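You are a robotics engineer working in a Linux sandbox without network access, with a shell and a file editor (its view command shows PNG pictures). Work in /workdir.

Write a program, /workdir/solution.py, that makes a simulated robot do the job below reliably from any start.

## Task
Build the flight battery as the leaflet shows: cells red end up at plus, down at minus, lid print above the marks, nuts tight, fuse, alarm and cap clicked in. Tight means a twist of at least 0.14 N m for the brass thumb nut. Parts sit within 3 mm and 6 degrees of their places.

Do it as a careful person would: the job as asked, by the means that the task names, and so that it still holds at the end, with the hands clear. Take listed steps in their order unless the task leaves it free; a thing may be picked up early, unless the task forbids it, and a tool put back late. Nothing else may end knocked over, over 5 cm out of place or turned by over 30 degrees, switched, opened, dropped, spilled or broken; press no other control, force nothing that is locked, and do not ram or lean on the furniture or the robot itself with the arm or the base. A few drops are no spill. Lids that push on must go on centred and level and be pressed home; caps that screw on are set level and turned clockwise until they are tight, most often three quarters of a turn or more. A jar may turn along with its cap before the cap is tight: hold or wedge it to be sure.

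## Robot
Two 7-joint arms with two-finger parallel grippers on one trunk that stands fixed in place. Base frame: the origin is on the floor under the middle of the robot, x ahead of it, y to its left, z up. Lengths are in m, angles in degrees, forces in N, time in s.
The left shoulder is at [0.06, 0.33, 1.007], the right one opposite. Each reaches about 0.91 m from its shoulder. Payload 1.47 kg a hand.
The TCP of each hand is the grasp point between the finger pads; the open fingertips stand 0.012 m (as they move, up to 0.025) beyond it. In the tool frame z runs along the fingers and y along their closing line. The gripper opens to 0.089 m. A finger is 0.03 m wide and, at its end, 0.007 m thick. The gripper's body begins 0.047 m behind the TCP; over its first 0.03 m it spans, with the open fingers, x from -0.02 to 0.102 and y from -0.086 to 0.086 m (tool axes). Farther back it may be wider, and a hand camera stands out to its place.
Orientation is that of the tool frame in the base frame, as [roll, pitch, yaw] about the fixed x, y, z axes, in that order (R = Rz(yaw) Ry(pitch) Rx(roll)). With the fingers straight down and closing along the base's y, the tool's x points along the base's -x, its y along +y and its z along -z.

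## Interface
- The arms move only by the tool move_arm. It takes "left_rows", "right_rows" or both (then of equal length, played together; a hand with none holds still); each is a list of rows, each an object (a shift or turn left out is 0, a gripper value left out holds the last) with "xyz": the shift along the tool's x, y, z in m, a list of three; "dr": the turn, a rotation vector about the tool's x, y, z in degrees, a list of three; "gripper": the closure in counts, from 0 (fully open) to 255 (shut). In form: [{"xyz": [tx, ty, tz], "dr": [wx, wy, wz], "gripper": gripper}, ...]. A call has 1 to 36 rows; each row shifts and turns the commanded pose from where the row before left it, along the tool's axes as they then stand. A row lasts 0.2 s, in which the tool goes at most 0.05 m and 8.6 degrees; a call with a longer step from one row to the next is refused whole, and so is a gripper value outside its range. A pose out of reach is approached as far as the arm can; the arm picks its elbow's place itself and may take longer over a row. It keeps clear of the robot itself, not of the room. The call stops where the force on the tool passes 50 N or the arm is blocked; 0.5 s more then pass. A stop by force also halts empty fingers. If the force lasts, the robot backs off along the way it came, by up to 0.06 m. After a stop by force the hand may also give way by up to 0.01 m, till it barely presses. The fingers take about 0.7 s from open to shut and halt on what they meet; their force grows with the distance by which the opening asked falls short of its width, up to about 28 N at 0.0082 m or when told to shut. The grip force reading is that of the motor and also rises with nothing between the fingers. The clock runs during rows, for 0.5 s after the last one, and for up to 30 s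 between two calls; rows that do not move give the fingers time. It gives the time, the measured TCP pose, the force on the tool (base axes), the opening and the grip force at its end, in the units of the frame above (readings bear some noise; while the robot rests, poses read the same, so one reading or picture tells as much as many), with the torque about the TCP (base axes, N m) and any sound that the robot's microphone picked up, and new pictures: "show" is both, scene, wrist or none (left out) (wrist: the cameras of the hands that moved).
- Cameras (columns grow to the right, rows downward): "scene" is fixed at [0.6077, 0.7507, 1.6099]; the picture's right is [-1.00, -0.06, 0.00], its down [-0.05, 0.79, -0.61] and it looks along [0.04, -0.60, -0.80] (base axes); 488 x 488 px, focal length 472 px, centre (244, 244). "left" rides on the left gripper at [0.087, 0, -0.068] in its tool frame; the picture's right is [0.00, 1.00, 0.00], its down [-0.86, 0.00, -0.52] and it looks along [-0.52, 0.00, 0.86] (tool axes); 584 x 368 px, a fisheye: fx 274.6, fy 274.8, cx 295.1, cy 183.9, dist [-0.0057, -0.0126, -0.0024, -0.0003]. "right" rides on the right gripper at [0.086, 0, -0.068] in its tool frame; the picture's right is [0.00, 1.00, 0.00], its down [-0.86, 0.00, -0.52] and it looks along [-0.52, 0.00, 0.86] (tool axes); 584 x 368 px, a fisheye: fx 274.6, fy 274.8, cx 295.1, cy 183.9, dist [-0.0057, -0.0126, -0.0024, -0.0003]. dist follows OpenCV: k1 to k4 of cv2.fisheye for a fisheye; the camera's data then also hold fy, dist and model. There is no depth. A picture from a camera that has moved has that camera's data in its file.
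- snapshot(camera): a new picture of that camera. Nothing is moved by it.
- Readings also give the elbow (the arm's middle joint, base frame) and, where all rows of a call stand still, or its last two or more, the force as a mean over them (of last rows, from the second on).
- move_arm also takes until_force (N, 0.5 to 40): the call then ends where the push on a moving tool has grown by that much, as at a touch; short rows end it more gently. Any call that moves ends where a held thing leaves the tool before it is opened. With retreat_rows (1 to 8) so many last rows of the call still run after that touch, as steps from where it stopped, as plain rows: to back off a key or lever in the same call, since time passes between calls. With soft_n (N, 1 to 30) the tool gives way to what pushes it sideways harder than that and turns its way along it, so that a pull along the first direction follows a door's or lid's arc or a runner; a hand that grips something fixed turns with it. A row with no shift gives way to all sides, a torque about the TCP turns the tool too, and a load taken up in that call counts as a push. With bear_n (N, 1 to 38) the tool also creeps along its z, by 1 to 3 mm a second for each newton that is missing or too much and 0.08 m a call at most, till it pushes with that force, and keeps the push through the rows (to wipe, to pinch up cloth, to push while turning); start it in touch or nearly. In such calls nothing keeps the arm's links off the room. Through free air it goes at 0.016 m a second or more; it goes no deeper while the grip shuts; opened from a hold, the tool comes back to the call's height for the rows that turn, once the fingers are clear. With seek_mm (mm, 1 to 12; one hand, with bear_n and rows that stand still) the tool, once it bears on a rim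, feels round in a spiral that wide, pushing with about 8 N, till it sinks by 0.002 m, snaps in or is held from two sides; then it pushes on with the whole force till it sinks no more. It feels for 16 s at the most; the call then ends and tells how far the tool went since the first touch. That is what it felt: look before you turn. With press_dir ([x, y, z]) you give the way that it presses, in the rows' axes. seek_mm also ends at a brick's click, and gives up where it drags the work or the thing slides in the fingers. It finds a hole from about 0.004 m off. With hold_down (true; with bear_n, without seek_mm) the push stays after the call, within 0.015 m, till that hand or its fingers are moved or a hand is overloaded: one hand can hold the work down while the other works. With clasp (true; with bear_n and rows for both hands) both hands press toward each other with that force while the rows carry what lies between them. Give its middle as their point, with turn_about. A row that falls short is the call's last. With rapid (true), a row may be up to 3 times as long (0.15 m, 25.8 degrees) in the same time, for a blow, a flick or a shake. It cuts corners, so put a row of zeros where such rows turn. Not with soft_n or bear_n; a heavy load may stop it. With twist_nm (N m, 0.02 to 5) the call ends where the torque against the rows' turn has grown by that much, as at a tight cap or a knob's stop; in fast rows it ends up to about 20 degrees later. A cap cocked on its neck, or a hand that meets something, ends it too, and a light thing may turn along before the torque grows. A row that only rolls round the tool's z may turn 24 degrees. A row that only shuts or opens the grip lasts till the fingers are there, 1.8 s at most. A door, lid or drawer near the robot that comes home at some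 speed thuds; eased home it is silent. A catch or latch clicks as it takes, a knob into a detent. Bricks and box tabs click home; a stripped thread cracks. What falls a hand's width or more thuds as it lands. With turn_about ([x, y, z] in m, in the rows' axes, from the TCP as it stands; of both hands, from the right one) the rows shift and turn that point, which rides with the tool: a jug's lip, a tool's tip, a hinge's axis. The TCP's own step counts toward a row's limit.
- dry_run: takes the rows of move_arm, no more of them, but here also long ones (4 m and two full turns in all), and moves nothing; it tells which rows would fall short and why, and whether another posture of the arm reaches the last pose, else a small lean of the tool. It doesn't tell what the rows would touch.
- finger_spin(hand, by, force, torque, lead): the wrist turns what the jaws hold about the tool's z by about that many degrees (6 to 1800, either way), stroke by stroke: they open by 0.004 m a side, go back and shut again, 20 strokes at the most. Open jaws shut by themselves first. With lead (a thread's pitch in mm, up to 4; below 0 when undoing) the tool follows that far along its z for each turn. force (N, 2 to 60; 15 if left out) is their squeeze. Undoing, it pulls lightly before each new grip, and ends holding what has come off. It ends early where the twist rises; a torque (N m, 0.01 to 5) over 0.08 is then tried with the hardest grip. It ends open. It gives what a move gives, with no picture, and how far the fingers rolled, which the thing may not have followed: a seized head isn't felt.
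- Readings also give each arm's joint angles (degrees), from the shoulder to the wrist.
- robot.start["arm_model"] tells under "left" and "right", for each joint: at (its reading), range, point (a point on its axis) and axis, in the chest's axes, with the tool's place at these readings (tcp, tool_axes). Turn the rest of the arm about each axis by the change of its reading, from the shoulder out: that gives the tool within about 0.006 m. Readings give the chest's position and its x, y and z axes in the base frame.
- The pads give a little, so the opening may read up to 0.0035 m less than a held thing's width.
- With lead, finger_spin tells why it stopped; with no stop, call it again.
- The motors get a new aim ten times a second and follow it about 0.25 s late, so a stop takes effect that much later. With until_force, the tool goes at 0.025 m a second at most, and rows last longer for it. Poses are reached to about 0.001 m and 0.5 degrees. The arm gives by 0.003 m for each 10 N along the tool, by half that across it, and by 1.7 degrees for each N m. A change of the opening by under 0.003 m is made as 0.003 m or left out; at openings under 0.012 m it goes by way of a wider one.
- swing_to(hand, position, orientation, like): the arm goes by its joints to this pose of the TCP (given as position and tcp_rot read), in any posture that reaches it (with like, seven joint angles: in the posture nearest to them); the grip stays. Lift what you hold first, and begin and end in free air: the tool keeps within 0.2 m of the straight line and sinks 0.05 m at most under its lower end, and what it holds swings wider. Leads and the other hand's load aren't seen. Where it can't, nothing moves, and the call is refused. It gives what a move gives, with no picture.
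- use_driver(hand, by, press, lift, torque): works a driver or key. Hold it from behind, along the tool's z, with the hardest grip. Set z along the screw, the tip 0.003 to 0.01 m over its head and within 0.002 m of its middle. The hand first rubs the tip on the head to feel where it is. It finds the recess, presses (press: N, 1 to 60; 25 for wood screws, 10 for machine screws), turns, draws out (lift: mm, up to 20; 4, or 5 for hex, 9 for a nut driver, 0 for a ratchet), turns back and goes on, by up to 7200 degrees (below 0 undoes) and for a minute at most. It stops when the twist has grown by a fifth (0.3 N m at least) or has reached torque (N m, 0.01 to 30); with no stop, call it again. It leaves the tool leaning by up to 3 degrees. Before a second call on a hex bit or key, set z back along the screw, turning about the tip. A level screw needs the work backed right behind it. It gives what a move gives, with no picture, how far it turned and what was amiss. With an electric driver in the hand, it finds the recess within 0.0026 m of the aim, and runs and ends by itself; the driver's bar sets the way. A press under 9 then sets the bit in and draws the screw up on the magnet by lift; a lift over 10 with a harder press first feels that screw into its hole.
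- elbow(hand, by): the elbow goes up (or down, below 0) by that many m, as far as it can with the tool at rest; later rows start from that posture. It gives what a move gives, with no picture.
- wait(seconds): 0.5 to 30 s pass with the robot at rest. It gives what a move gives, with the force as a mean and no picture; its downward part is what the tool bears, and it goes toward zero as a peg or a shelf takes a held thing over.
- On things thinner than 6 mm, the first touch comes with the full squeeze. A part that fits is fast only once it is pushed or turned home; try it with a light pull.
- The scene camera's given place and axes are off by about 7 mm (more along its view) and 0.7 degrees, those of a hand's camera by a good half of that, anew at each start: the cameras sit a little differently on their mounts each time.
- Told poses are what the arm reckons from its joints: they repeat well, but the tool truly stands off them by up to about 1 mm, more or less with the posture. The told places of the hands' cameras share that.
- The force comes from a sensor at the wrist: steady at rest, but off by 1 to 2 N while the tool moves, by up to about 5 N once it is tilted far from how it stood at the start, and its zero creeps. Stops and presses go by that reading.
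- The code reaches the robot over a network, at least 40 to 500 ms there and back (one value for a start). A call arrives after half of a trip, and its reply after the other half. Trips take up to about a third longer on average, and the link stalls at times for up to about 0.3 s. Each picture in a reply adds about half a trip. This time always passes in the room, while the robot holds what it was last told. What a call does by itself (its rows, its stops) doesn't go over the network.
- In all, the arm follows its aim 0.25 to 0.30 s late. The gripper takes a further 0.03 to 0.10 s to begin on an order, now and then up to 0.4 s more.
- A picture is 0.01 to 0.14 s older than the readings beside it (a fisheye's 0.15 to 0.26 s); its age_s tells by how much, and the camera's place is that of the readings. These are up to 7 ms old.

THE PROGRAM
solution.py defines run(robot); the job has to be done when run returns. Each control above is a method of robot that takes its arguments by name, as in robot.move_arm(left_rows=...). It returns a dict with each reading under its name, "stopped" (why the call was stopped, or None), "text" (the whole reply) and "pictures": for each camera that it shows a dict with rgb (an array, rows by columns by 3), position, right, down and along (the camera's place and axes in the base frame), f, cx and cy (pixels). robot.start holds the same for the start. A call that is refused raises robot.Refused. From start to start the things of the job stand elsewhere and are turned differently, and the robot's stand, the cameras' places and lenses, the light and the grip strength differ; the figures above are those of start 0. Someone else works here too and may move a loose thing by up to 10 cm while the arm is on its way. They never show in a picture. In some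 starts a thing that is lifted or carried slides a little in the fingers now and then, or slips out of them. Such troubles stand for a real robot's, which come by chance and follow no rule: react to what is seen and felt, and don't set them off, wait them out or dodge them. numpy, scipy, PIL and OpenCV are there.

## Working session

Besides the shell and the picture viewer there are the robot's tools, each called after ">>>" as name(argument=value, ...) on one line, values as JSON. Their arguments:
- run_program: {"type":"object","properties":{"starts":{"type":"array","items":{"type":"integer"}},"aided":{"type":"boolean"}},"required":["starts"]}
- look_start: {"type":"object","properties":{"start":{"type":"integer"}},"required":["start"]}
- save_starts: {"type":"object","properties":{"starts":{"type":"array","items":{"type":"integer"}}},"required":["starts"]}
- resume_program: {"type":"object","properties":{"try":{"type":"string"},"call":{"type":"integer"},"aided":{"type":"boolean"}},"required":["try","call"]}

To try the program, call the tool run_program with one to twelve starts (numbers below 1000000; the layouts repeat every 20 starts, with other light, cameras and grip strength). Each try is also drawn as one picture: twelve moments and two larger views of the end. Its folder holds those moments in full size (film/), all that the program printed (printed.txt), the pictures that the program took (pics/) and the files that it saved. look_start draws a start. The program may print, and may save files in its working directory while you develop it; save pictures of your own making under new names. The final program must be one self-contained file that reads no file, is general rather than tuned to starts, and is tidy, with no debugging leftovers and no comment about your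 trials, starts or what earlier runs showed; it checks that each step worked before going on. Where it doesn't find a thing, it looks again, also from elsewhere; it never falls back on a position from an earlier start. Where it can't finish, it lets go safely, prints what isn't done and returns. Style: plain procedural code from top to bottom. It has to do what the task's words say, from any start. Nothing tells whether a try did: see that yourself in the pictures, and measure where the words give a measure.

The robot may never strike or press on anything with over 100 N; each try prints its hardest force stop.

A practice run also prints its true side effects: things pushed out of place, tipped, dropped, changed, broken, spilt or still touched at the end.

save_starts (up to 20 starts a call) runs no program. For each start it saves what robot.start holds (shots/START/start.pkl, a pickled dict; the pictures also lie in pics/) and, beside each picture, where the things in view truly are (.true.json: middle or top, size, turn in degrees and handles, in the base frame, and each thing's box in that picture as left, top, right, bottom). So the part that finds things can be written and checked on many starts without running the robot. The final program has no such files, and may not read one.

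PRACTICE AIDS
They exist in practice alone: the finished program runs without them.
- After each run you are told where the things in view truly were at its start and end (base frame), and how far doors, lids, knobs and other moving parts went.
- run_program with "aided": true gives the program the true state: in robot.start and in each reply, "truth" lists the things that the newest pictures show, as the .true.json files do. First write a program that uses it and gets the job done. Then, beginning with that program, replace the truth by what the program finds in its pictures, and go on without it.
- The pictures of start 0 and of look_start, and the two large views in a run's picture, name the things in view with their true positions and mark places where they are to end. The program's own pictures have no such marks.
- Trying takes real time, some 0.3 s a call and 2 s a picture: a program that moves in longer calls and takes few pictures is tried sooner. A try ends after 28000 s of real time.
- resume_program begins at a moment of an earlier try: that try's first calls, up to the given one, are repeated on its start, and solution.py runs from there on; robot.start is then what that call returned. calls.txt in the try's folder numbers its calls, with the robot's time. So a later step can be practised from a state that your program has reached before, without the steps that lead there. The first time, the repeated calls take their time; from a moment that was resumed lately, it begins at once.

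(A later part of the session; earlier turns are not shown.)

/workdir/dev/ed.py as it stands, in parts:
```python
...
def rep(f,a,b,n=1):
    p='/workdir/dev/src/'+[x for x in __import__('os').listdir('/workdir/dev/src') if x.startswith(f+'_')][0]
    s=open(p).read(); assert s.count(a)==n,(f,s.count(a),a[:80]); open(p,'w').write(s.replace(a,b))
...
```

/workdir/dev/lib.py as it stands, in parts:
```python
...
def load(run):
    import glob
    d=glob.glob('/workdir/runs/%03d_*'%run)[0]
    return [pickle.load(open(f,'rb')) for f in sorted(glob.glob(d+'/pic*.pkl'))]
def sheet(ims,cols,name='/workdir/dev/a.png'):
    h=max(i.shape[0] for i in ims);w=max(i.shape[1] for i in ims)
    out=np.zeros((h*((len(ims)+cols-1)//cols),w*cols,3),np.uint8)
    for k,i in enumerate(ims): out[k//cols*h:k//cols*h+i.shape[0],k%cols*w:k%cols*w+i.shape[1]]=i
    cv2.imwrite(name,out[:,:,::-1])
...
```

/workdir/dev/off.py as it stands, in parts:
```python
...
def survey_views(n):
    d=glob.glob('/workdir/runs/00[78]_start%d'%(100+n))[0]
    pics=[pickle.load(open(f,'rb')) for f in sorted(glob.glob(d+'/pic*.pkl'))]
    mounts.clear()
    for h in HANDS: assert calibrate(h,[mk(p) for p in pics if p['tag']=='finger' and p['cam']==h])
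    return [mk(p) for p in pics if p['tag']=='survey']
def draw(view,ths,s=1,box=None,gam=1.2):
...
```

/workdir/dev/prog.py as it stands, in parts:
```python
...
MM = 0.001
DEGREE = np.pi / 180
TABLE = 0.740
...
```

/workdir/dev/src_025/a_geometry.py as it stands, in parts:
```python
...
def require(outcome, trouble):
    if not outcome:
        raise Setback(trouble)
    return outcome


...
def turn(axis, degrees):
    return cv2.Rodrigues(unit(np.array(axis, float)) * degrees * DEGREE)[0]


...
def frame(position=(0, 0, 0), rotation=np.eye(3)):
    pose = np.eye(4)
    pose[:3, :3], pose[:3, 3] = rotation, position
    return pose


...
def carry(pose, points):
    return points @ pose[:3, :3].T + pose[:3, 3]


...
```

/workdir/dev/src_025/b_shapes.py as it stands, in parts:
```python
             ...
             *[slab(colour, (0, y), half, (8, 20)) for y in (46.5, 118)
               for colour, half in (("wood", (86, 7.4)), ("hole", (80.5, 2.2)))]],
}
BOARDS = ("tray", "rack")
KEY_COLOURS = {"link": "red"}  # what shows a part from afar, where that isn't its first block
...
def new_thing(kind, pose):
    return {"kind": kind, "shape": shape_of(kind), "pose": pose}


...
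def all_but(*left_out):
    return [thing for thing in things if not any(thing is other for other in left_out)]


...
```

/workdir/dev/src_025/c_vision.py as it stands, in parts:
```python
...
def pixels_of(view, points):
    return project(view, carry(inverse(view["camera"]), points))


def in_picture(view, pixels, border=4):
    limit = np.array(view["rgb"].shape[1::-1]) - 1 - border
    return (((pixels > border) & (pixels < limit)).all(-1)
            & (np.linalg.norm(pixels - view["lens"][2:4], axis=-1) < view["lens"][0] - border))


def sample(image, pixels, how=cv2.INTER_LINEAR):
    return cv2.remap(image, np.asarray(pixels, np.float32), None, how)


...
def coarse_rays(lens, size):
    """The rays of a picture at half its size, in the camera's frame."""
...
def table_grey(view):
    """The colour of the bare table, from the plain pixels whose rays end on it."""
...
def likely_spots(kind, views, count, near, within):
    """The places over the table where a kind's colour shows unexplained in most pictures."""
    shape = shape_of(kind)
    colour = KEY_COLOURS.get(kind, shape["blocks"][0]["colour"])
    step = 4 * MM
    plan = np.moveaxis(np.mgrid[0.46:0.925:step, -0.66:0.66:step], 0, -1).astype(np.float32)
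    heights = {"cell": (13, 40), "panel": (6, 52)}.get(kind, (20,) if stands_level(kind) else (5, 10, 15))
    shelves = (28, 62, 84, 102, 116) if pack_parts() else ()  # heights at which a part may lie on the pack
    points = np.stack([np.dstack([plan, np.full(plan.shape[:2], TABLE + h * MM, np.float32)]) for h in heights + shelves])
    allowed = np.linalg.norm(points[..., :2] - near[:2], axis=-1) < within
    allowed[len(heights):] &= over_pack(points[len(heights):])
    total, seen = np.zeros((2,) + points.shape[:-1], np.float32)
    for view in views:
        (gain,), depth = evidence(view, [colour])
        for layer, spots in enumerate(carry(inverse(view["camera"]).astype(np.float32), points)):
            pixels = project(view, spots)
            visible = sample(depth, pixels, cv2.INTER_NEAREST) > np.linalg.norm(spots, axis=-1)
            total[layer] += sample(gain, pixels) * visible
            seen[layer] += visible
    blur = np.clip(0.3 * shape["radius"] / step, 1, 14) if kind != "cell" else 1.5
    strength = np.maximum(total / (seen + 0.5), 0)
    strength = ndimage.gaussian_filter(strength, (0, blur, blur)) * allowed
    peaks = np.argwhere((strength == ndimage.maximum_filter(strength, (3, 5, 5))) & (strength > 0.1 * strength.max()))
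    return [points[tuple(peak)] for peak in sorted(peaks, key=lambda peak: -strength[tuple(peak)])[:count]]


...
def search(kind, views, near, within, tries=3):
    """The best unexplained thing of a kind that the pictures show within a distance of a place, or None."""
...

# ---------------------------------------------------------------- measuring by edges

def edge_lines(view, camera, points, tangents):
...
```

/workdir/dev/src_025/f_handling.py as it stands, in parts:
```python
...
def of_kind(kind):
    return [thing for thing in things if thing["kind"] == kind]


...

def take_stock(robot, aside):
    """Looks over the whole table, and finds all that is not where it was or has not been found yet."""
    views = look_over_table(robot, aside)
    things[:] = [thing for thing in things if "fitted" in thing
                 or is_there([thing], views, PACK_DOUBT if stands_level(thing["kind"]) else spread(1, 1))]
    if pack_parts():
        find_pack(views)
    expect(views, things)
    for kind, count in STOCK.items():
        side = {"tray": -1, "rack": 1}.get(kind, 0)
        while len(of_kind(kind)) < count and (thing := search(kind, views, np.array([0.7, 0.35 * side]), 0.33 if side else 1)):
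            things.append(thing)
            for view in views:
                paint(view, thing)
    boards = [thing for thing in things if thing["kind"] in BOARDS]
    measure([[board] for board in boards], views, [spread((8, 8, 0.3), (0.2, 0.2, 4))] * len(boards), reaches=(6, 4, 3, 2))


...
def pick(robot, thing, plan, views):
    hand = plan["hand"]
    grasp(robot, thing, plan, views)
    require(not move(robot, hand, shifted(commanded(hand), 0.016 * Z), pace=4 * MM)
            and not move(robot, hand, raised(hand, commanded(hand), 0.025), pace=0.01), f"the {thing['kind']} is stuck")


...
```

```bash
cd /workdir/dev; awk '$1+0>=834 && $1+0<=900' ../runs/025_start257/log.txt | cut -c1-210 | head -60; cat show.py | head -60
```

```text
 834 1476   views [(179, 'l'), (180, 'r')]
 834 1476    < height_over(panel[621.7   2.4 791.8] up[0. 0. 1.] yaw-89.7 m0.71 f0.74 seat(panel [ 0. 16.  7.])) = 0.0005 
 834 1476    measure#138 sits panel 195/258 d[ 0.41  0.03 -1.  ] r[ 0.4 -0.2  0.1]; base 337/420 d[ 0.09 -0.43 -0.04] r[0.  0.  0.1]
 834 1476    < height_over(panel[621.7   2.5 790.5] up[-0.01  0.    1.  ] yaw-89.6 m0.71 f0.74 seat(panel [ 0. 16.  7.])) = -0.0010 
 834 1476   < sits(panel[621.7   2.4 791.8] up[0. 0. 1.] yaw-89.7 m0.71 f0.74 seat(panel [ 0. 16.  7.]) [[0.0001, 0.0001, 0.0001, 0.0009, 0.0009, 0.0009],[0.0015, 0.0015, 0.0015, 0.0052, 0.0052, 0.0052]] 0) = T
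 834 1476  < insert = None 5s
 834 1476  > make_fast(panel[621.7   2.5 790.5] up[-0.01  0.    1.  ] yaw-89.6 m0.71 f0.74 seat(panel [ 0. 16.  7.]))
 834 1476  < make_fast = True 
 834 1476 < advance = True 8s
 834 1476 > advance(seat(lid [ 0.  0. 96.]))
 834 1476  > inspect(lid[ 883.7 -295.6  754.5] up[-0.05 -0.01  1.  ] yaw-8.5 m0.85 f0.85)
 836 1480   . move_arm right [ 633.1 -150.9  850.9] F [-0.7, 1.0, -2.3] T [0.28, 0.1, -0.04] w88.9  
 840 1488   views [(181, 'r')]
 843 1494   views [(182, 'r')]
 846 1499   views [(183, 'r')]
 846 1499  < inspect = [{},{},{}] 3s
 846 1499  < plan_transfer(lid[ 884.1 -295.4  754.7] up[-0.06 -0.01  1.  ] yaw-8.5 m0.85 f0.85 arr [0.0] [0.04, 0.0003, 0.055]) = None 
 846 1499   < plan_transfer(lid[ 884.1 -295.4  754.7] up[-0.06 -0.01  1.  ] yaw-8.5 m0.85 f0.85 arr arr) = plan(right c4.6 Y place lean 35 open 58/58) 
 846 1499   < plan_transfer(lid[730.   0. 750.] up[0. 0. 1.] yaw90.0 m0.85 f0.85 arr [0.0] [0.04, 0.0003, 0.055]) = None 
 846 1499   < plan_transfer(lid[ 884.1 -295.4  754.7] up[-0.06 -0.01  1.  ] yaw-8.5 m0.85 f0.85 arr arr) = plan(right c5.7 Y place lean 35 open 58/58) 
 846 1499   < plan_transfer(lid[730. -60. 750.] up[0. 0. 1.] yaw90.0 m0.85 f0.85 arr [0.0] [0.04, 0.0003, 0.055]) = plan(right c1.9 Y place lean 5 open 58/58) 
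 846 1499  < plan_staging(lid[ 884.1 -295.4  754.7] up[-0.06 -0.01  1.  ] yaw-8.5 m0.85 f0.85 [0.0, 0.0, 1.0] arr [0.04, 0.0003, 0.055]) = plan(right c5.7 Y place lean 35 open 58/58) 
 846 1499  > pick(lid[ 884.1 -295.4  754.7] up[-0.06 -0.01  1.  ] yaw-8.5 m0.85 f0.85 plan(right c5.7 Y place lean 35 open 58/58))
 847 1499   . move_arm right [ 842.2 -310.6  843. ] F [-0.3, -0.3, -0.8] T [0.05, -0.08, 0.02] w88.9  
 851 1512   views [(184, 'r')]
 851 1512   measure#139 grasp lid 271/279 d[-0.51 -0.27 -0.13] r[ 0.1 -0.   0. ]
 851 1512   measure#140 grasp lid 1449/1590 d[-0.44 -0.26 -0.12] r[-0.   0.1  0. ]
 852 1512   . move_arm right [ 880.2 -293.9  820.4] F [-0.4, -0.6, -0.7] T [0.06, -0.08, 0.05] w58.1  
 854 1515   . move_arm right [ 880.4 -294.9  776.9] F [-0.1, -0.7, -0.4] T [0.09, -0.03, 0.05] w58.1  
 855 1519   . move_arm right [ 880.2 -294.7  769.2] F [-0.1, -0.5, -0.7] T [0.06, -0.05, 0.04] w57.8  
 856 1521   . move_arm right [ 880.3 -294.6  769.6] F [-0.3, -0.5, -0.6] T [0.05, -0.08, 0.04] w42.2  
 858 1526  < pick = None 
 858 1526  > set_down(right P[730. -60. 743.] z[-0.  0.  1.] x[ 0.  1. -0.] 0.0580)
 865 1536   views [(185, 'r')]
 865 1536   measure#141 measure_held lid 147/209 d[ 0.38  0.16 -0.22] r[0.3 0.1 0. ]
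 865 1536   < follow_slide(right) = None 
 865 1536   measure#142 measure_held lid 35/177 d[ 0.01 -0.88 -0.5 ] r[-1.4 -0.  -0. ]
 867 1538   . move_arm right [729.5 -63.9 773. ] F [-0.7, 0.8, -2.4] T [0.06, -0.06, -0.05] w42.2  
 868 1541   . move_arm right [729.9 -64.1 767.9] F [-0.1, 0.8, -1.6] T [0.07, -0.04, -0.05] w42.2  
 868 1543   > let_go(right 0.0580)
 869 1543    . move_arm right [729.8 -64.1 767.9] F [-0.6, 0.6, -1.8] T [0.08, -0.05, -0.05] w58.1  
 870 1547   < let_go = None 
 870 1547  < set_down = None 
 870 1547 < advance = False 6s
 870 1547 > advance(seat(lid [ 0.  0. 96.]))
 870 1547  > inspect(lid[730.4 -59.7 752.9] up[ 0.   -0.01  1.  ] yaw89.9 m0.85 f0.85)
 871 1547   . move_arm right [729.5 -65.  812.9] F [-0.6, 0.8, -1.8] T [0.07, -0.05, -0.06] w88.9  
 875 1555   views [(186, 'r')]
 878 1559   views [(187, 'r')]
 883 1569   views [(188, 'r')]
 883 1569   < search(lid [0.7304, -0.0597, 0.7529] 0.1400) = lid[714.8 -35.  758.5] up[ 0.16 -0.08 -0.98] yaw97.8 m0.43 f0.30 
 883 1569  < inspect = [{},{},{}] 5s
 883 1569  < plan_transfer(lid[714.8 -35.  758.5] up[ 0.16 -0.08 -0.98] yaw97.8 m0.85 f0.85 arr [0.0] [0.04, 0.0003, 0.055]) = None 
 883 1569   < plan_transfer(lid[714.8 -35.  758.5] up[ 0.16 -0.08 -0.98] yaw97.8 m0.85 f0.85 arr arr) = None 
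 883 1569  < plan_staging(lid[714.8 -35.  758.5] up[ 0.16 -0.08 -0.98] yaw97.8 m0.85 f0.85 [0.0, 0.0, 1.0] arr [0.04, 0.0003, 0.055]) = None 
 883 1569  SETBACK advance no grip on the lid is within reach
 883 1569 > free_hands()
 886 1581 < free_hands = None 
 886 1581 > take_stock(0.0350)
 887 1581  . move_arm left [ 420.3  499.9 1000.4] F [-0.6, -1.2, 0.7] T [0.16, -0.04, 0.04] w88.5  
# show.py run_dir scale radius m40 v12 ... : overlays of measures (m) or views (v) into a.png
from off import *
def rundir(s): return glob.glob('/workdir/runs/%s*'%s)[0] if '_' not in s else glob.glob('/workdir/runs/%s_start%s'%tuple(s.split('_')))[0]
def load_view(d,i):
    v=pickle.load(open('%s/view%03d.pkl'%(d,i),'rb')); v['rgb']=cv2.imdecode(v['png'],1)
    v['hands']=[{'kind':'hand','pose':p,'shape':hand_shape(round(w/MM))} for p,w in v['hands']]
    v['hands'][0]['shape']={**v['hands'][0]['shape'],'blocks':v['hands'][0]['shape']['blocks'][:-4]}
    return v
def load_meas(d,i):
    m=pickle.load(open('%s/meas%03d.pkl'%(d,i),'rb')); V=[load_view(d,k) for k in m['views']]
    T=[new_thing(k,p) for k,b,p in m['targets']]; things[:]=[new_thing(k,p) for k,p in m['things'] if not any(k==t['kind'] and apart(p,t['pose'])<0.005 for t in T)]+T
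    return m,V,T
def overlay(v,T,s,r,centre):
    im=draw(v,[],s,(centre,r) if r else None,1.4); lo=np.round(pixels_of(v,centre)).astype(int)-r if r else np.zeros(2)
    for t in T:
        pts,tan=visible_edges(t,v['camera'][:3,3],all_but(t)+v['hands'])
        if not len(pts): continue
        uv=((pixels_of(v,pts)-lo+0.5)*s-0.5).round().astype(int); ok=(uv>=0).all(1)&(uv[:,0]<im.shape[1]-1)&(uv[:,1]<im.shape[0]-1)
        for a in(0,1): im[uv[ok,1]+a,uv[ok,0]]=(0,255,255)
    return im
def refit_cameras(V,T,doubt=spread(2,0.4)):
    for v in V:
        tw=np.zeros(6); st=doubt**-2.0
        for reach in(7,5,3,2,1.5):
            cam=v['camera']@twisted(tw); M=np.diag(st); p=-st*tw
            for t in T:
                pts,tan=visible_edges(t,cam[:3,3],all_but(t)+v['hands']); k=in_picture(v,project(v,carry(inverse(cam),pts)),6)
                if k.any():
                    o,w,sl=edge_terms(v,cam,pts[k],tan[k],reach); J=-twist_terms(cam,pts[k],sl); M+=J.T@(J*w[:,None]); p+=J.T@(w*o)
            tw+=np.linalg.solve(M,p)
        v['camera']=v['camera']@twisted(tw); print('view',v['id'],'shift',tw[:3]*1000,np.degrees(tw[3:]))
if __name__=='__main__':
    d=rundir(sys.argv[1]); s=float(sys.argv[2]); r=int(sys.argv[3]); ims=[]
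    for a in sys.argv[4:]:
        if a[0]=='m':
            m,V,T=load_meas(d,int(a[1:])); V=[{**v,'camera':c} for v,c in zip(V,m['refined'])] if 'refined' in m else V
            ims+=[overlay(v,T,s,r,middle_of(T[0])) for v in V]
        else:
            i,_,k=a[1:].partition(':'); v=load_view(d,int(i)); things[:]=[new_thing(*x) for x in v['things']]
            c=min(of_kind(k),key=lambda t:np.linalg.norm(pixels_of(v,middle_of(t))-(292,184))) if k else None
            ims.append(overlay(v,things if a[0]=='v' else [],s,r if k else 0,middle_of(c) if k else np.zeros(3)))
    lib.sheet(ims,max(1,min(len(ims),1400//ims[0].shape[1])))
```

```bash
cd /workdir/dev; python3 show.py 025_257 0.78 0 r181 r182 r183 r184 r185 r186 r187 r188 r189
```

```text
(no output)
```

View /workdir/dev/a.png

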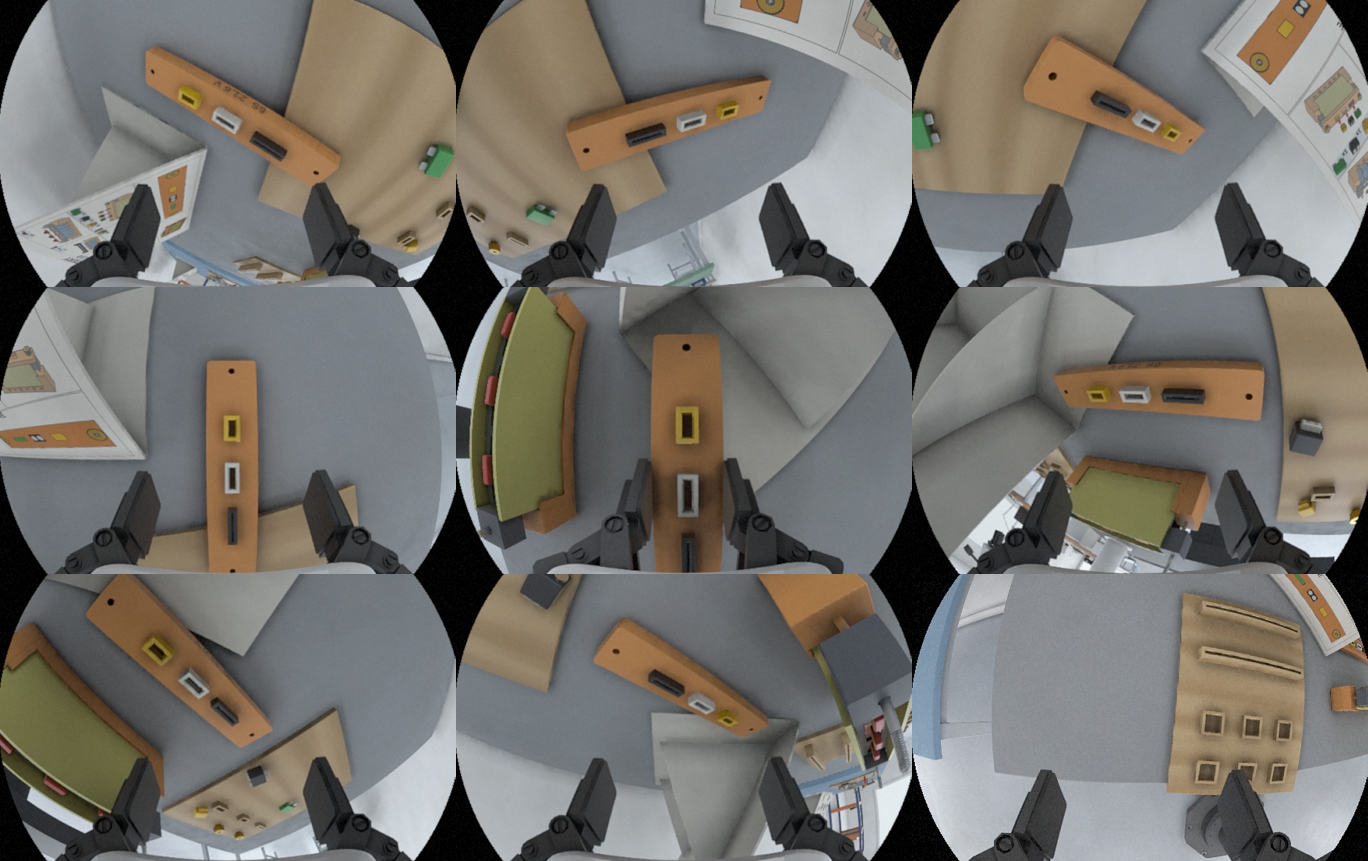

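```bash
cd /workdir/dev; cat off.py; cat > t28.py <<'E'
from off import *
ims=[]
for n in range(20):
    im=cv2.imread(glob.glob(f'/workdir/shots/{n}/pics/*scene.png')[0])
    ims.append(cv2.resize(im[40:400,130:488],None,fx=0.76,fy=0.76,interpolation=cv2.INTER_AREA))
rows=[np.hstack(ims[i:i+5]) for i in range(0,20,5)]
cv2.imwrite('a.png',np.vstack(rows))
E
python3 t28.py
```

```text
# offline helpers
import os; os.environ['OMP_NUM_THREADS']=os.environ['OPENBLAS_NUM_THREADS']='1'
import pickle,glob,json,time,sys,lib
import prog as P
from prog import *
cv2.setNumThreads(1)
np.set_printoptions(precision=2,suppress=True,linewidth=170)
def mk(p):
    h=p['cam']; readings[h+'_position']=p['tcp'][0]; readings[h+'_tcp_rot']=Rotation.from_matrix(p['tcp'][1]).as_euler('xyz',degrees=True); readings[h+'_gripper_width']=p['width']
    o=OTHER[h]; readings[o+'_position']=[0,0,0]; readings[o+'_tcp_rot']=[0,0,0]; readings[o+'_gripper_width']=0.08
    return view_from(h,p)
def survey_views(n):
    d=glob.glob('/workdir/runs/00[78]_start%d'%(100+n))[0]
    pics=[pickle.load(open(f,'rb')) for f in sorted(glob.glob(d+'/pic*.pkl'))]
    mounts.clear()
    for h in HANDS: assert calibrate(h,[mk(p) for p in pics if p['tag']=='finger' and p['cam']==h])
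    return [mk(p) for p in pics if p['tag']=='survey']
def draw(view,ths,s=1,box=None,gam=1.2):
    im=(255*(view['rgb']/255.)**(1/gam)).astype(np.uint8); lo=np.zeros(2)
    if box is not None:
        c,r=box; lo=np.round(pixels_of(view,c)).astype(int)-r; im=cv2.warpAffine(im,np.float32([[1,0,-lo[0]],[0,1,-lo[1]]]),(2*r,2*r))
    im=cv2.resize(im,None,fx=s,fy=s,interpolation=cv2.INTER_CUBIC)
    for t in ths:
        pts,_=visible_edges(t,view['camera'][:3,3],[x for x in ths if x is not t]+view['hands'])
        if not len(pts): continue
        uv=((pixels_of(view,pts)-lo+0.5)*s-0.5).round().astype(int); ok=(uv>=0).all(1)&(uv[:,0]<im.shape[1])&(uv[:,1]<im.shape[0])
        im[uv[ok,1],uv[ok,0]]=(0,255,255)
    return im
def desc(t):
    R=t['pose'][:3,:3]
    return '%s %s up%s yaw%.1f'%(t['kind'],np.round(middle_of(t)*1000,1),np.round(R[2],2),np.degrees(np.arctan2(R[1,0],R[0,0])))
KIND={'pack base':'base','blue cell':'cell','cell grid':'grid','copper link':'link','side panel':'panel','pack lid':'lid','brass thumb nut':'nut'}
def truth(n):
    out=[]
    for f in glob.glob('/workdir/shots/%d/pics/*.true.json'%(n%20)):
        for t in json.load(open(f))['things']:
            if not any(o['name']==t['name'] and np.allclose(o['centre'],t['centre']) for o in out): out.append(t)
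    return out

def edge_terms(view,cam,pts,tan,reach):
    l=edge_lines(view,cam,pts,tan); return (*edge_offsets(view,l,reach),l[2])
```

View /workdir/dev/a.png

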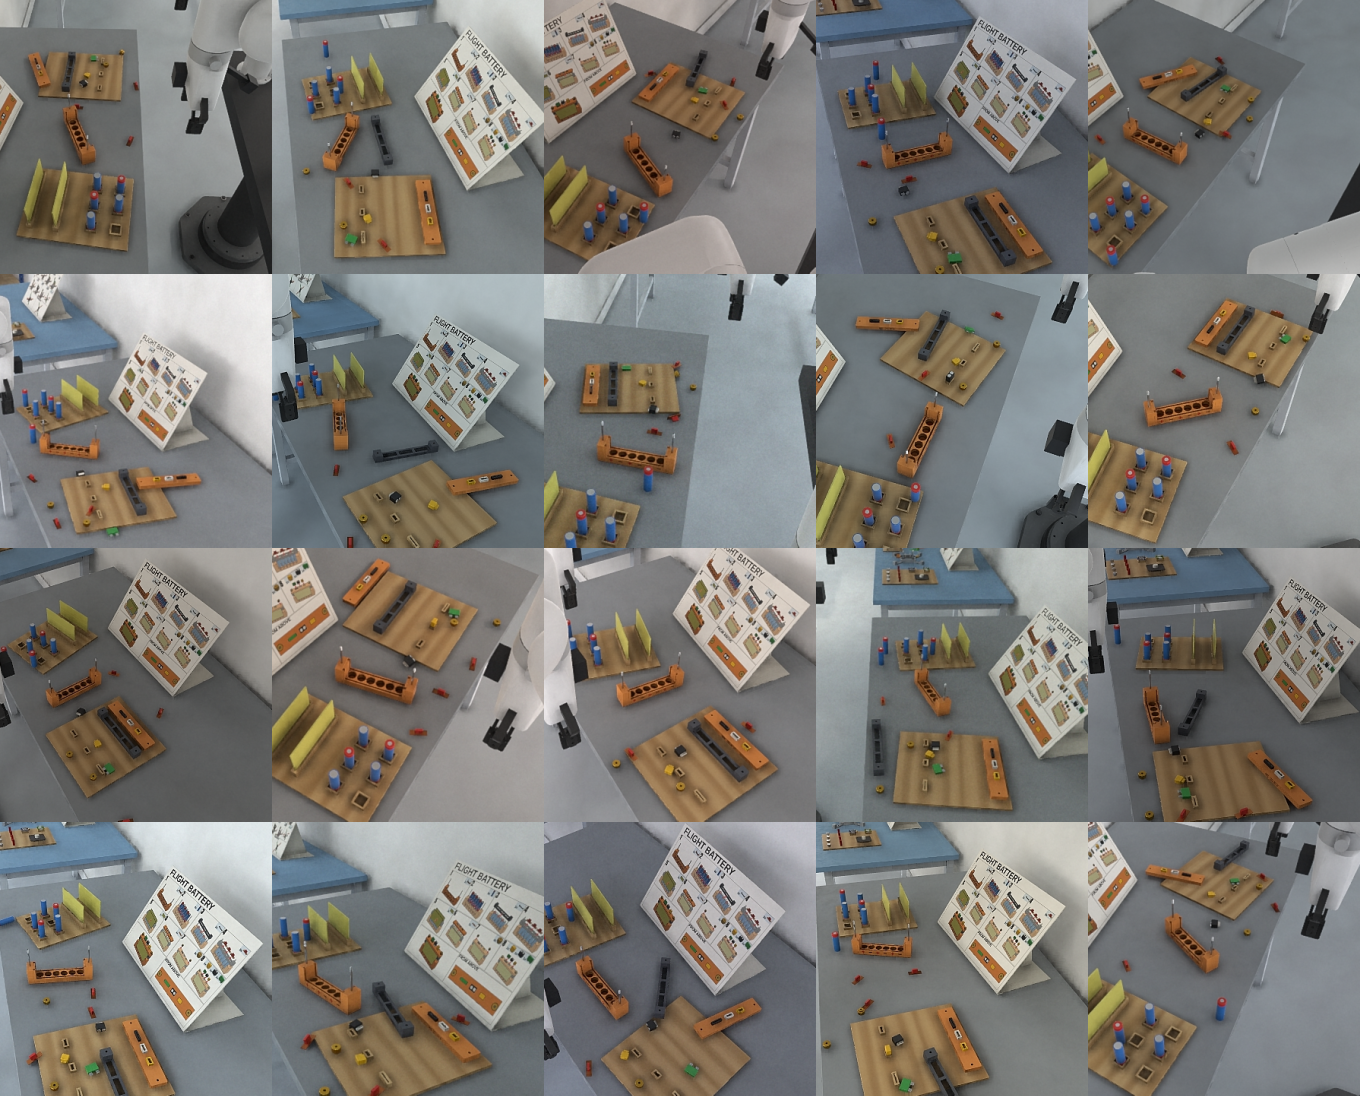

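```bash
cd /workdir/dev; cat > t28.py <<'E'
from off import *
V=survey_views(17)
for v in V: print(v['hand'],v['camera'][:3,3],v['camera'][:3,2])
lib.sheet([draw(v,[],0.78) for v in V],3)
E
python3 t28.py
```

```text
right [ 0.6  -0.42  1.03] [-0.01  0.   -1.  ]
right [ 0.82 -0.38  1.03] [-0.01  0.   -1.  ]
right [ 0.79 -0.12  1.03] [-0.  0. -1.]
right [ 0.58 -0.11  1.03] [-0. -0. -1.]
left [0.6  0.42 1.03] [-0.01 -0.   -1.  ]
left [0.82 0.38 1.04] [-0.   -0.01 -1.  ]
left [0.79 0.12 1.03] [-0.01 -0.   -1.  ]
left [0.58 0.12 1.04] [-0.01  0.   -1.  ]
```

View /workdir/dev/a.png

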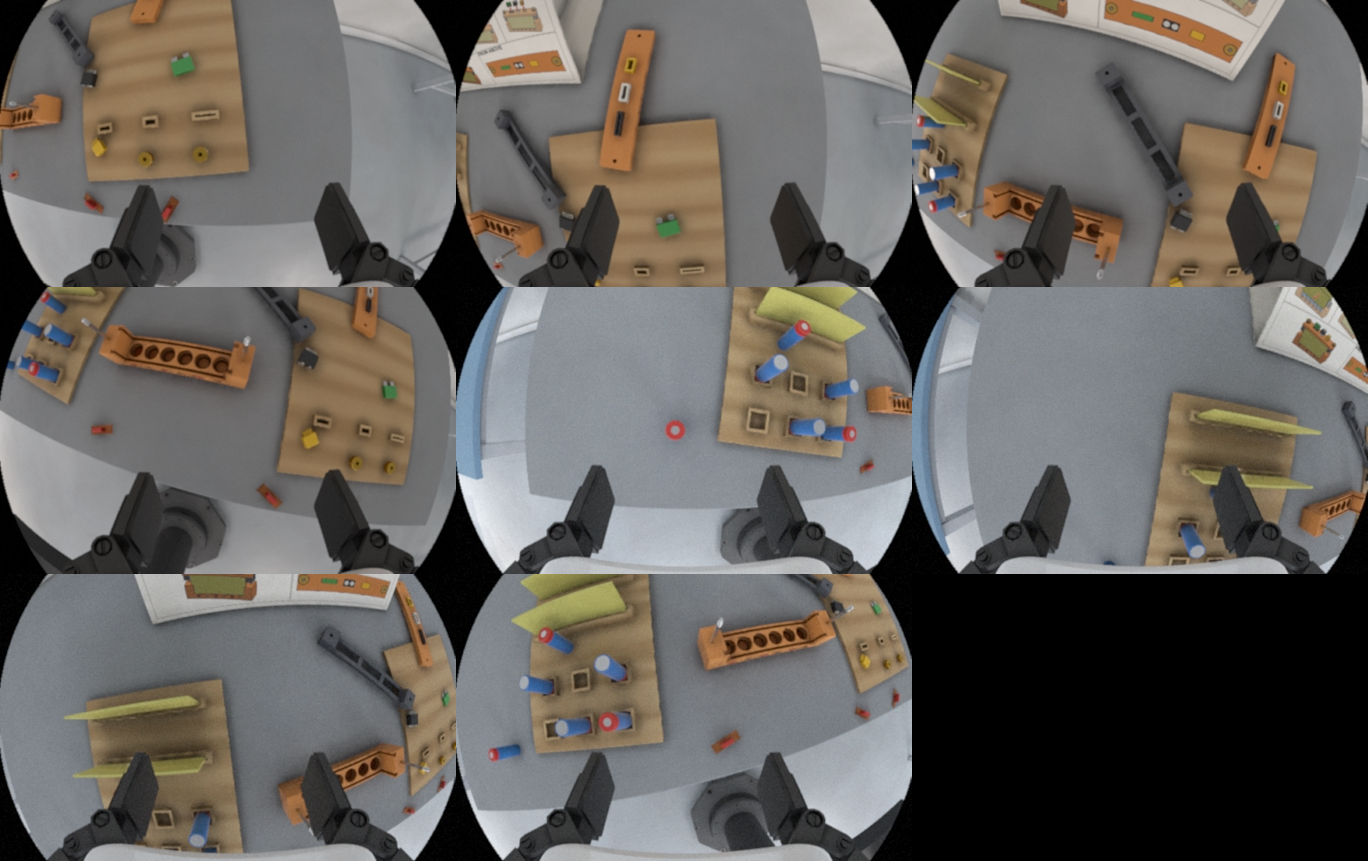

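```bash
cd /workdir/dev; cat > t28.py <<'E'
from off import *
from scipy.optimize import least_squares
V=survey_views(17)
def ray(v,u):
    R=coarse_rays(v['lens'],v['rgb'].shape[:2]); return v['camera'][:3,:3]@sample(R,np.float32([[(np.array(u)-0.5)/2]]))[0,0]
def on(v,u,z=TABLE):
    r=ray(v,u); e=v['camera'][:3,3]; return e+r*(z-e[2])/r[2]
print(on(V[1],(124/.78,82/.78)),on(V[2],((1232-912)/.78,79/.78)),on(V[5],((1255-912)/.78,56/.78)),on(V[6],(151/.78,49/.78)),on(V[6],(390/.78,35/.78)))
d='/workdir/shots/17/pics/'
j=json.load(open(glob.glob(d+'*scene.json')[0])); print(j)
im=cv2.imread(glob.glob(d+'*scene.png')[0]); cv2.imwrite('a.png',cv2.resize(im[0:300,230:488],None,fx=3,fy=3,interpolation=cv2.INTER_CUBIC))
E
python3 t28.py
```

```text
[ 0.91 -0.21  0.74] [ 0.91 -0.22  0.74] [0.96 0.19 0.74] [0.96 0.2  0.74] [ 0.91 -0.24  0.74]
{'position': [0.3891, -0.5343, 1.6393], 'right': [0.8208, -0.5712, 0.0], 'down': [-0.466, -0.6697, -0.5782], 'along': [0.3303, 0.4746, -0.8159], 'f': 488.7, 'cx': 244.0, 'cy': 244.0, 'age_s': 0.076}
```

View /workdir/dev/a.png

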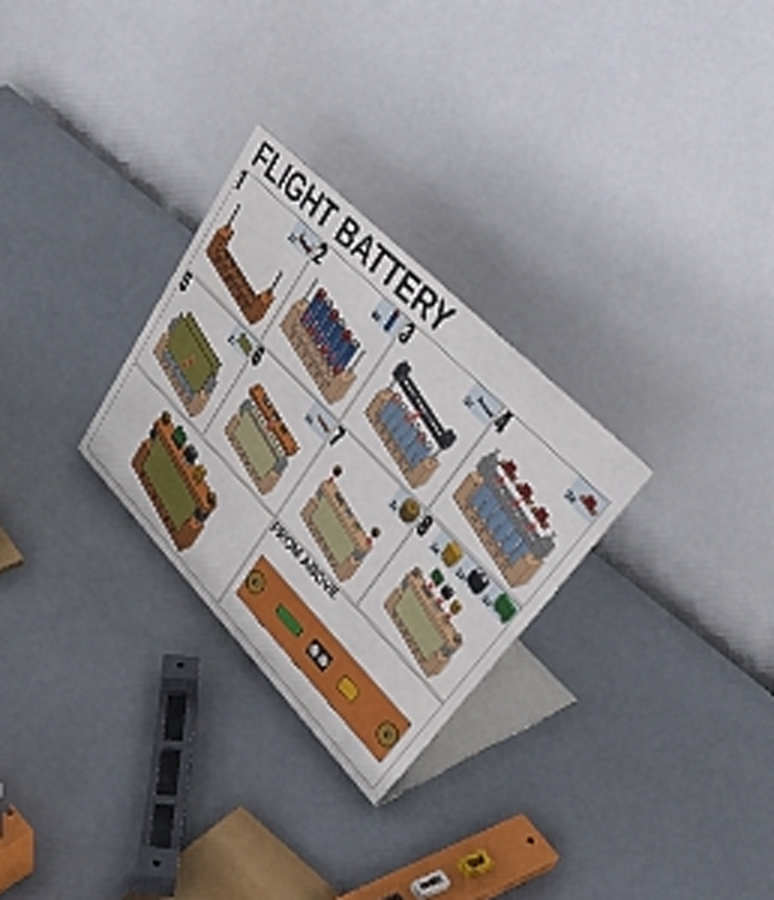

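```bash
cd /workdir/dev; cat > t28.py <<'E'
from off import *
from scipy.optimize import least_squares
j=json.load(open(glob.glob('/workdir/shots/17/pics/*scene.json')[0]))
C=np.array([j['right'],j['down'],j['along']]); e=np.array(j['position'])
px=np.array([(78,448),(376,806),(653,471),(259,125)])/3+(230,0)
def f(p):
    x,y,yaw,w,h,t=p
    T=frame((x,y,TABLE),turn(Z,yaw)@turn(Y,t)); pts=carry(T,np.array([(0,w/2,0),(0,-w/2,0),(0,-w/2,h),(0,w/2,h)]))
    c=(pts-e)@C.T; return (c[:,:2]/c[:,2:]*j['f']+244-px).ravel()
r=least_squares(f,[0.93,0,0,0.42,0.3,20]); print(np.round(r.x,3).tolist(),r.fun)
E
python3 t28.py
```

```text
[0.933, 0.008, -5.082, 0.424, 0.302, 30.193] [ 0.18  0.19 -0.25 -0.3   0.26  0.21 -0.22 -0.11]
```

```bash
cd /workdir/dev; cat t27.py; python3 t27.py 2>&1 | cut -c1-220
```

```text
import glob,re
for d in sorted(glob.glob('/workdir/runs/019*')+glob.glob('/workdir/runs/02[015]*')):
    L=open(d+'/log.txt').read().split('\n'); pick=None
    for i,l in enumerate(L):
        if '> pick(' in l: pick=l; t0=None
        if pick and t0 is None and re.search(r' \. move_arm',l) and int(l.split()[0])>=int(pick.split()[0])+8: t0=int(l.split()[1])
        if 'SETBACK' in l and 'slipped' in l:
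            k=l.split()[5]; p=[x for x in L[i-3:i] if ' . ' in x]
            nxt=[x for x in L[i:i+80] if '< search('+k in x]
            print(d.split('start')[1],k,l.split()[0],'dt',int(l.split()[1])-(t0 or 0),'from',re.search(r'\[[^\]]*\]',pick).group(0).replace('  ',' '),'at',p[-1].split()[3] if p else '',re.search(r'\[[^\]]*\]',p[-1]).group(0) if p else '','->',re.sub(r' +',' ',nxt[0].split('=')[1])[:62] if nxt else '')
10 alarm 210 dt 15 from [ 654.8 -125.1 751.8] at swing_to [585.2  54.1 849.4] ->  alarm[606.3 86.4 747.6] up[-0.03 1. -0.05] yaw-134.5 m0.61 f0
15 lid 73 dt 8 from [ 793.8 -349.5 757.4] at move_arm [ 716.6 -378.1  880.8] ->  lid[ 760.8 -361.9 757.1] up[ 0. -0.01 1. ] yaw-90.6 m0.86 f0.
203 link 736 dt 11 from [ 658.6 -137.  748. ] at swing_to [636.7 -96.  840. ] ->  link[ 647.7 -114. 747.9] up[-0.01 -0.01 1. ] yaw167.6 m0.78 f
203 panel 901 dt 45 from [795.1 240. 792.5] at move_arm [575.5  -0.9 872. ] ->  panel[740.4 239.3 792.5] up[0. 0.06 1. ] yaw89.8 m0.70 f0.59 
218 grid 471 dt 8 from [ 755.6 -484.5 755.2] at move_arm [ 755.2 -481.   784.6] ->  grid[ 755.8 -484. 755.8] up[0.04 0.06 1. ] yaw101.4 m0.77 f0.
218 panel 701 dt 10 from [753.4 376.3 794.3] at swing_to [638.1 103.1 985.5] ->  panel[704.2 108.3 741. ] up[-0. 1. -0.02] yaw133.7 m0.91 f0.9
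221 base 78 dt 9 from [648.6  8.4 799.9] at move_arm [631.5 -18.3 813.4] ->  base[641.9 5.9 799.8] up[-0. -0. 1.] yaw56.4 m0.80 f0.79 
221 cell 427 dt 5 from [659.8 202.4 782.7] at move_arm [660.7 201.7 843.8] ->  cell[659.1 201.7 783. ] up[ 0.01 -0. -1. ] yaw25.1 m0.73 f0.7
221 grid 560 dt 8 from [731.  31. 752.3] at swing_to [648.   12.3 904.9] ->  grid[730.1 23.3 754.3] up[-0.01 0.03 -1. ] yaw-76.6 m0.85 f0.
225 cell 315 dt 14 from [692.3 296.9 782.2] at swing_to [649.9 247.6 921.5] ->  cell[645.8 258.2 781.8] up[-0.01 -0. 1. ] yaw-12.0 m0.79 f0.9
227 cell 355 dt 15 from [704.6 391.3 783.2] at swing_to [ 503.7  425.5 1021.8] ->  cell[556.2 454.1 749.4] up[ 1. -0. 0.03] yaw93.7 m0.84 f0.90 
229 cell 315 dt 11 from [682.8 296.1 782.7] at move_arm [683.5 296.1 868.2] ->  cell[682.5 295. 781. ] up[ 0.01 -0. 1. ] yaw168.0 m0.78 f0.90
246 cell 136 dt 12 from [506. 314.1 774.3] at swing_to [594.9 191.3 951.2] ->  None 
257 base 80 dt 17 from [655.5 -20.1 799.7] at move_arm [605.   32.4 812.7] ->  base[603. 1. 799.8] up[-0. 0. 1.] yaw89.7 m0.78 f0.89 
257 cell 361 dt 45 from [658.5 194. 783.1] at move_arm [605.  -11.8 843.5] ->  cell[605.5 -11.3 778.9] up[-0. 0. -1.] yaw-96.0 m0.55 f0.70 
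```

```bash
cd /workdir/dev; cat ed.py; cat > t28.py <<'E'
from off import *
def find_border(views, xs, length):
    ys = np.arange(-0.5, 0.5, 4 * MM)
    plan = np.concatenate(np.meshgrid(xs, ys, TABLE, indexing="ij"), 2)
    steps = 0
    for view in views:
        pixels = pixels_of(view, plan)
        light = sample((view["rgb"] / table_grey(view)).min(2), pixels)
        clear = in_picture(view, pixels) & (light > 0.6)
        steps += np.clip(light[2:] - light[:-2], 0, 0.15) * (clear[2:] & clear[:-2])
    found = []
    for slope in np.arange(-0.45, 0.451, 0.005):
        rows, columns = np.indices(steps.shape)
        along = sample(steps, np.dstack([columns, rows + slope * ys / (xs[1] - xs[0])]))
        along = ndimage.uniform_filter1d(along, round(length / np.hypot(1, slope) / (4 * MM)), mode="constant")
        row, column = np.unravel_index(along.argmax(), along.shape)
        found.append((along.max(), xs[row + 1] + slope * ys[column], ys[column], -np.arctan(slope) / DEGREE))
    return max(found)
for n in range(20):
    V=survey_views(n); t=time.time()
    print(n,np.round(find_border(V,np.arange(0.8,1.08,2*MM),0.424),3).tolist(),np.round(find_border(V,np.arange(0.56,0.38,-2*MM),1.0),3).tolist(),round(time.time()-t,1))
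E
python3 t28.py
```

```text
import sys
def rep(f,a,b,n=1):
    p='/workdir/dev/src/'+[x for x in __import__('os').listdir('/workdir/dev/src') if x.startswith(f+'_')][0]
    s=open(p).read(); assert s.count(a)==n,(f,s.count(a),a[:80]); open(p,'w').write(s.replace(a,b))
def redef(f,name,new):
    import re
    p='/workdir/dev/src/'+[x for x in __import__('os').listdir('/workdir/dev/src') if x.startswith(f+'_')][0]
    s=open(p).read(); m=re.search(r'^def %s\(.*?(?=\n\n\n|\n*\Z)'%name,s,re.S|re.M); assert m,name
    open(p,'w').write(s[:m.start()]+new.strip('\n')+s[m.end():])
0 [0.423, 0.927, 0.072, -10.481] [0.344, 0.484, 0.0, -0.0] 0.4
1 [0.36, 0.97, -0.016, 5.427] [0.327, 0.482, 0.0, -0.0] 0.4
2 [0.427, 0.914, -0.044, -5.711] [0.319, 0.482, 0.0, -0.0] 0.4
3 [0.368, 0.894, 0.012, 11.31] [0.331, 0.482, 0.0, -0.0] 0.4
4 [0.381, 0.921, 0.128, -2.291] [0.314, 0.482, 0.0, -0.0] 0.5
5 [0.364, 0.967, 0.12, 3.434] [0.316, 0.482, 0.0, -0.0] 0.4
6 [0.38, 0.939, 0.016, -4.289] [0.348, 0.484, 0.0, -0.0] 0.4
7 [0.449, 0.949, 0.02, -3.434] [0.318, 0.484, 0.0, -0.0] 0.4
8 [0.428, 0.957, 0.172, 1.146] [0.32, 0.484, 0.0, -0.0] 0.4
9 [0.38, 0.937, 0.144, 3.719] [0.324, 0.482, 0.0, -0.0] 0.5
10 [0.431, 0.964, -0.004, 1.432] [0.314, 0.482, 0.0, -0.0] 0.4
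11 [0.466, 0.916, 0.04, -8.811] [0.328, 0.482, 0.0, -0.0] 0.5
12 [0.307, 0.974, 0.208, -7.125] [0.332, 0.482, 0.0, -0.0] 0.4
13 [0.436, 0.949, -0.008, 5.711] [0.337, 0.484, 0.0, -0.0] 0.4
14 [0.369, 0.964, 0.136, 5.994] [0.337, 0.484, 0.0, -0.0] 0.4
15 [0.454, 0.913, -0.104, 3.719] [0.322, 0.482, 0.0, -0.0] 0.4
16 [0.428, 0.936, -0.164, -5.711] [0.316, 0.484, 0.0, -0.0] 0.4
17 [0.479, 0.935, -0.012, -6.277] [0.333, 0.484, 0.0, -0.0] 0.4
18 [0.304, 0.968, 0.084, 8.25] [0.317, 0.484, 0.0, -0.0] 0.5
19 [0.351, 0.955, -0.084, 3.148] [0.309, 0.48, 0.0, -0.0] 0.4
```

```bash
cd /workdir/dev; python3 - <<'E'
from ed import *
rep('b','''               for colour, half in (("wood", (86, 7.4)), ("hole", (80.5, 2.2)))]],
''','''               for colour, half in (("wood", (86, 7.4)), ("hole", (80.5, 2.2)))]],
    "leaflet": [box("white", 8, 222, (0, 310))],  # with a margin all round
''')
rep('c','''# ---------------------------------------------------------------- measuring by edges
''','''def find_border(views, xs, length):
    """The pose of a straight border on the table's plane that runs roughly along y for that length, or None.
    The xs go from its darker side to its brighter one."""
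    ys, steps, found = np.arange(-0.5, 0.5, 4 * MM), 0, []
    for view in views:
        pixels = pixels_of(view, np.concatenate(np.meshgrid(xs, ys, TABLE, indexing="ij"), 2))
        light = sample((view["rgb"] / table_grey(view)).min(2), pixels)
        clear = in_picture(view, pixels) & (light > 0.6)
        steps += np.clip(light[2:] - light[:-2], 0, 0.15) * (clear[2:] & clear[:-2])
    rows, columns = np.indices((len(xs) - 2, len(ys)))
    for slope in np.arange(-0.45, 0.451, 0.005) if views else ():
        sheared = sample(steps, np.dstack([columns, rows + slope * ys / (xs[1] - xs[0])]))
        means = ndimage.uniform_filter1d(sheared, round(length / np.hypot(1, slope) / (4 * MM)), mode="constant")
        row, column = np.unravel_index(means.argmax(), means.shape)
        found.append((means.max(), xs[row + 1] + slope * ys[column], ys[column], -np.arctan(slope) / DEGREE))
    strength, x, y, heading = max(found, default=(0, 0, 0, 0))
    return frame((x, y, TABLE), turn(Z, heading)) if strength > 0.15 else None


# ---------------------------------------------------------------- measuring by edges
''')
rep('c','0.46:0.925:step','0.46:0.96:step')
rep('f','''def take_stock(robot, aside):''','''def find_furniture(views):
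    """Finds the table's front edge, and the leaflet that leans at its back."""
    front = find_border(views, np.arange(0.6, 0.36, -2 * MM), 1)
    foot = find_border(views, np.arange(0.78, 1.08, 2 * MM), 0.424)
    homes["front"] = require(front is not None, "the table's edge is not to be seen") and front
    things[:] = all_but(*of_kind("leaflet"))
    if foot is not None:
        things.append(new_thing("leaflet", foot @ frame(rotation=turn(Y, 30))))


def take_stock(robot, aside):''')
E
cat > t29.py <<'E'
import glob,re,numpy as np
for d in sorted(glob.glob('/workdir/runs/025*')):
    L=open(d+'/log.txt').read().split('\n'); out=[]
    for i,l in enumerate(L):
        if '> pick(cell' in l:
            a=int(l.split()[0]); j=i
            while '< pick' not in L[j] and 'SETBACK' not in L[j]: j+=1
            b=int(L[j].split()[0]); t0=int(L[j].split()[1])
            k=j
            while k<len(L)-1 and 'views' not in L[k]: k+=1
            m=j
            while m<len(L)-1 and 'let_go' not in L[m]: m+=1
            out.append('%s calls %d t %d/%d'%(re.search(r'\[[^\]]*\]',l).group(0),int(L[k].split()[0])-b,int(L[k].split()[1])-t0,int(L[m].split()[1])-t0))
    print(d[-3:],' | '.join(out))
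E
python3 t29.py | sed -E 's/ +/ /g'; sed -n 128,140p ../runs/025_start246/calls.txt | cut -c1-200; sed -n 345,358p ../runs/021_start227/calls.txt | cut -c1-200
```

```text
244 [550.7 377.3 781.4] calls 9 t 13/36 | [576.4 279.6 782.3] calls 7 t 11/36 | [573.1 219.3 782.4] calls 10 t 16/37 | [637.8 214.4 782. ] calls 9 t 12/38 | [641.4 274.4 781.9] calls 8 t 12/34 | [645.2 334. 782. ] calls 4 t 4/26
246 [506. 314.1 774.3] calls 10 t 15/104 | [588.4 264.2 782.6] calls 6 t 7/28 | [597.9 323.4 783.4] calls 10 t 14/35 | [662. 313.6 782.9] calls 10 t 14/36 | [654.5 254.4 782.8] calls 4 t 4/25 | [671.3 372.2 782.9] calls 7 t 9/14 | [551. 182. 750.8] calls 6 t 7/32
248 [608.9 281.9 782.5] calls 9 t 12/34 | [620.5 370.1 782.7] calls 8 t 11/32 | [634.7 456.5 782.6] calls 10 t 13/35 | [679.4 436.4 782.7] calls 7 t 10/32 | [685.4 376.4 782.8] calls 5 t 6/30 | [690.7 317. 782.7] calls 6 t 9/36
253 [526.1 288.8 774.2] calls 9 t 12/35 | [624.6 347.5 782.5] calls 4 t 4/26 | [542.9 368. 774. ] calls 9 t 12/32 | [686.3 411. 782.2] calls 4 t 4/23 | [729. 344.4 781.7] calls 9 t 12/34 | [692. 291.3 782. ] calls 4 t 3/25
256 [533.1 379.3 774.4] calls 10 t 14/39 | [592.1 233. 782.8] calls 9 t 12/52 | [558. 180.1 782.9] calls 8 t 12/34 | [655.8 171.9 782.7] calls 3 t 3/23 | [718.3 249. 782.4] calls 6 t 10/30 | [658.3 291.9 782.9] calls 5 t 7/29
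257 [593.1 204.1 782.9] calls 10 t 16/43 | [601.8 262.2 782.9] calls 5 t 6/32 | [598.6 432.1 774.9] calls 10 t 16/44 | [658.5 194. 783.1] calls 8 t 14/191 | [727.4 271.7 782.5] calls 6 t 10/39 | [674.5 312.3 782.7] calls 5 t 7/32
128 198.6 s move_arm
129 200.7 s move_arm
130 202.2 s move_arm
131 203.9 s move_arm
132 205.2 s move_arm
133 206.6 s move_arm
134 208.2 s swing_to
135 209.9 s swing_to
136 211.3 s swing_to
137 212.4 s move_arm
138 215.0 s swing_to
139 217.3 s move_arm
140 219.0 s swing_to
345 527.9 s move_arm
346 530.0 s move_arm
347 531.0 s move_arm
348 532.5 s move_arm
349 533.7 s move_arm
350 537.3 s swing_to
351 538.3 s move_arm
352 539.4 s wait
353 539.5 s snapshot
354 540.8 s move_arm
355 542.6 s swing_to
356 543.6 s move_arm
357 545.3 s move_arm
358 546.7 s move_arm
```

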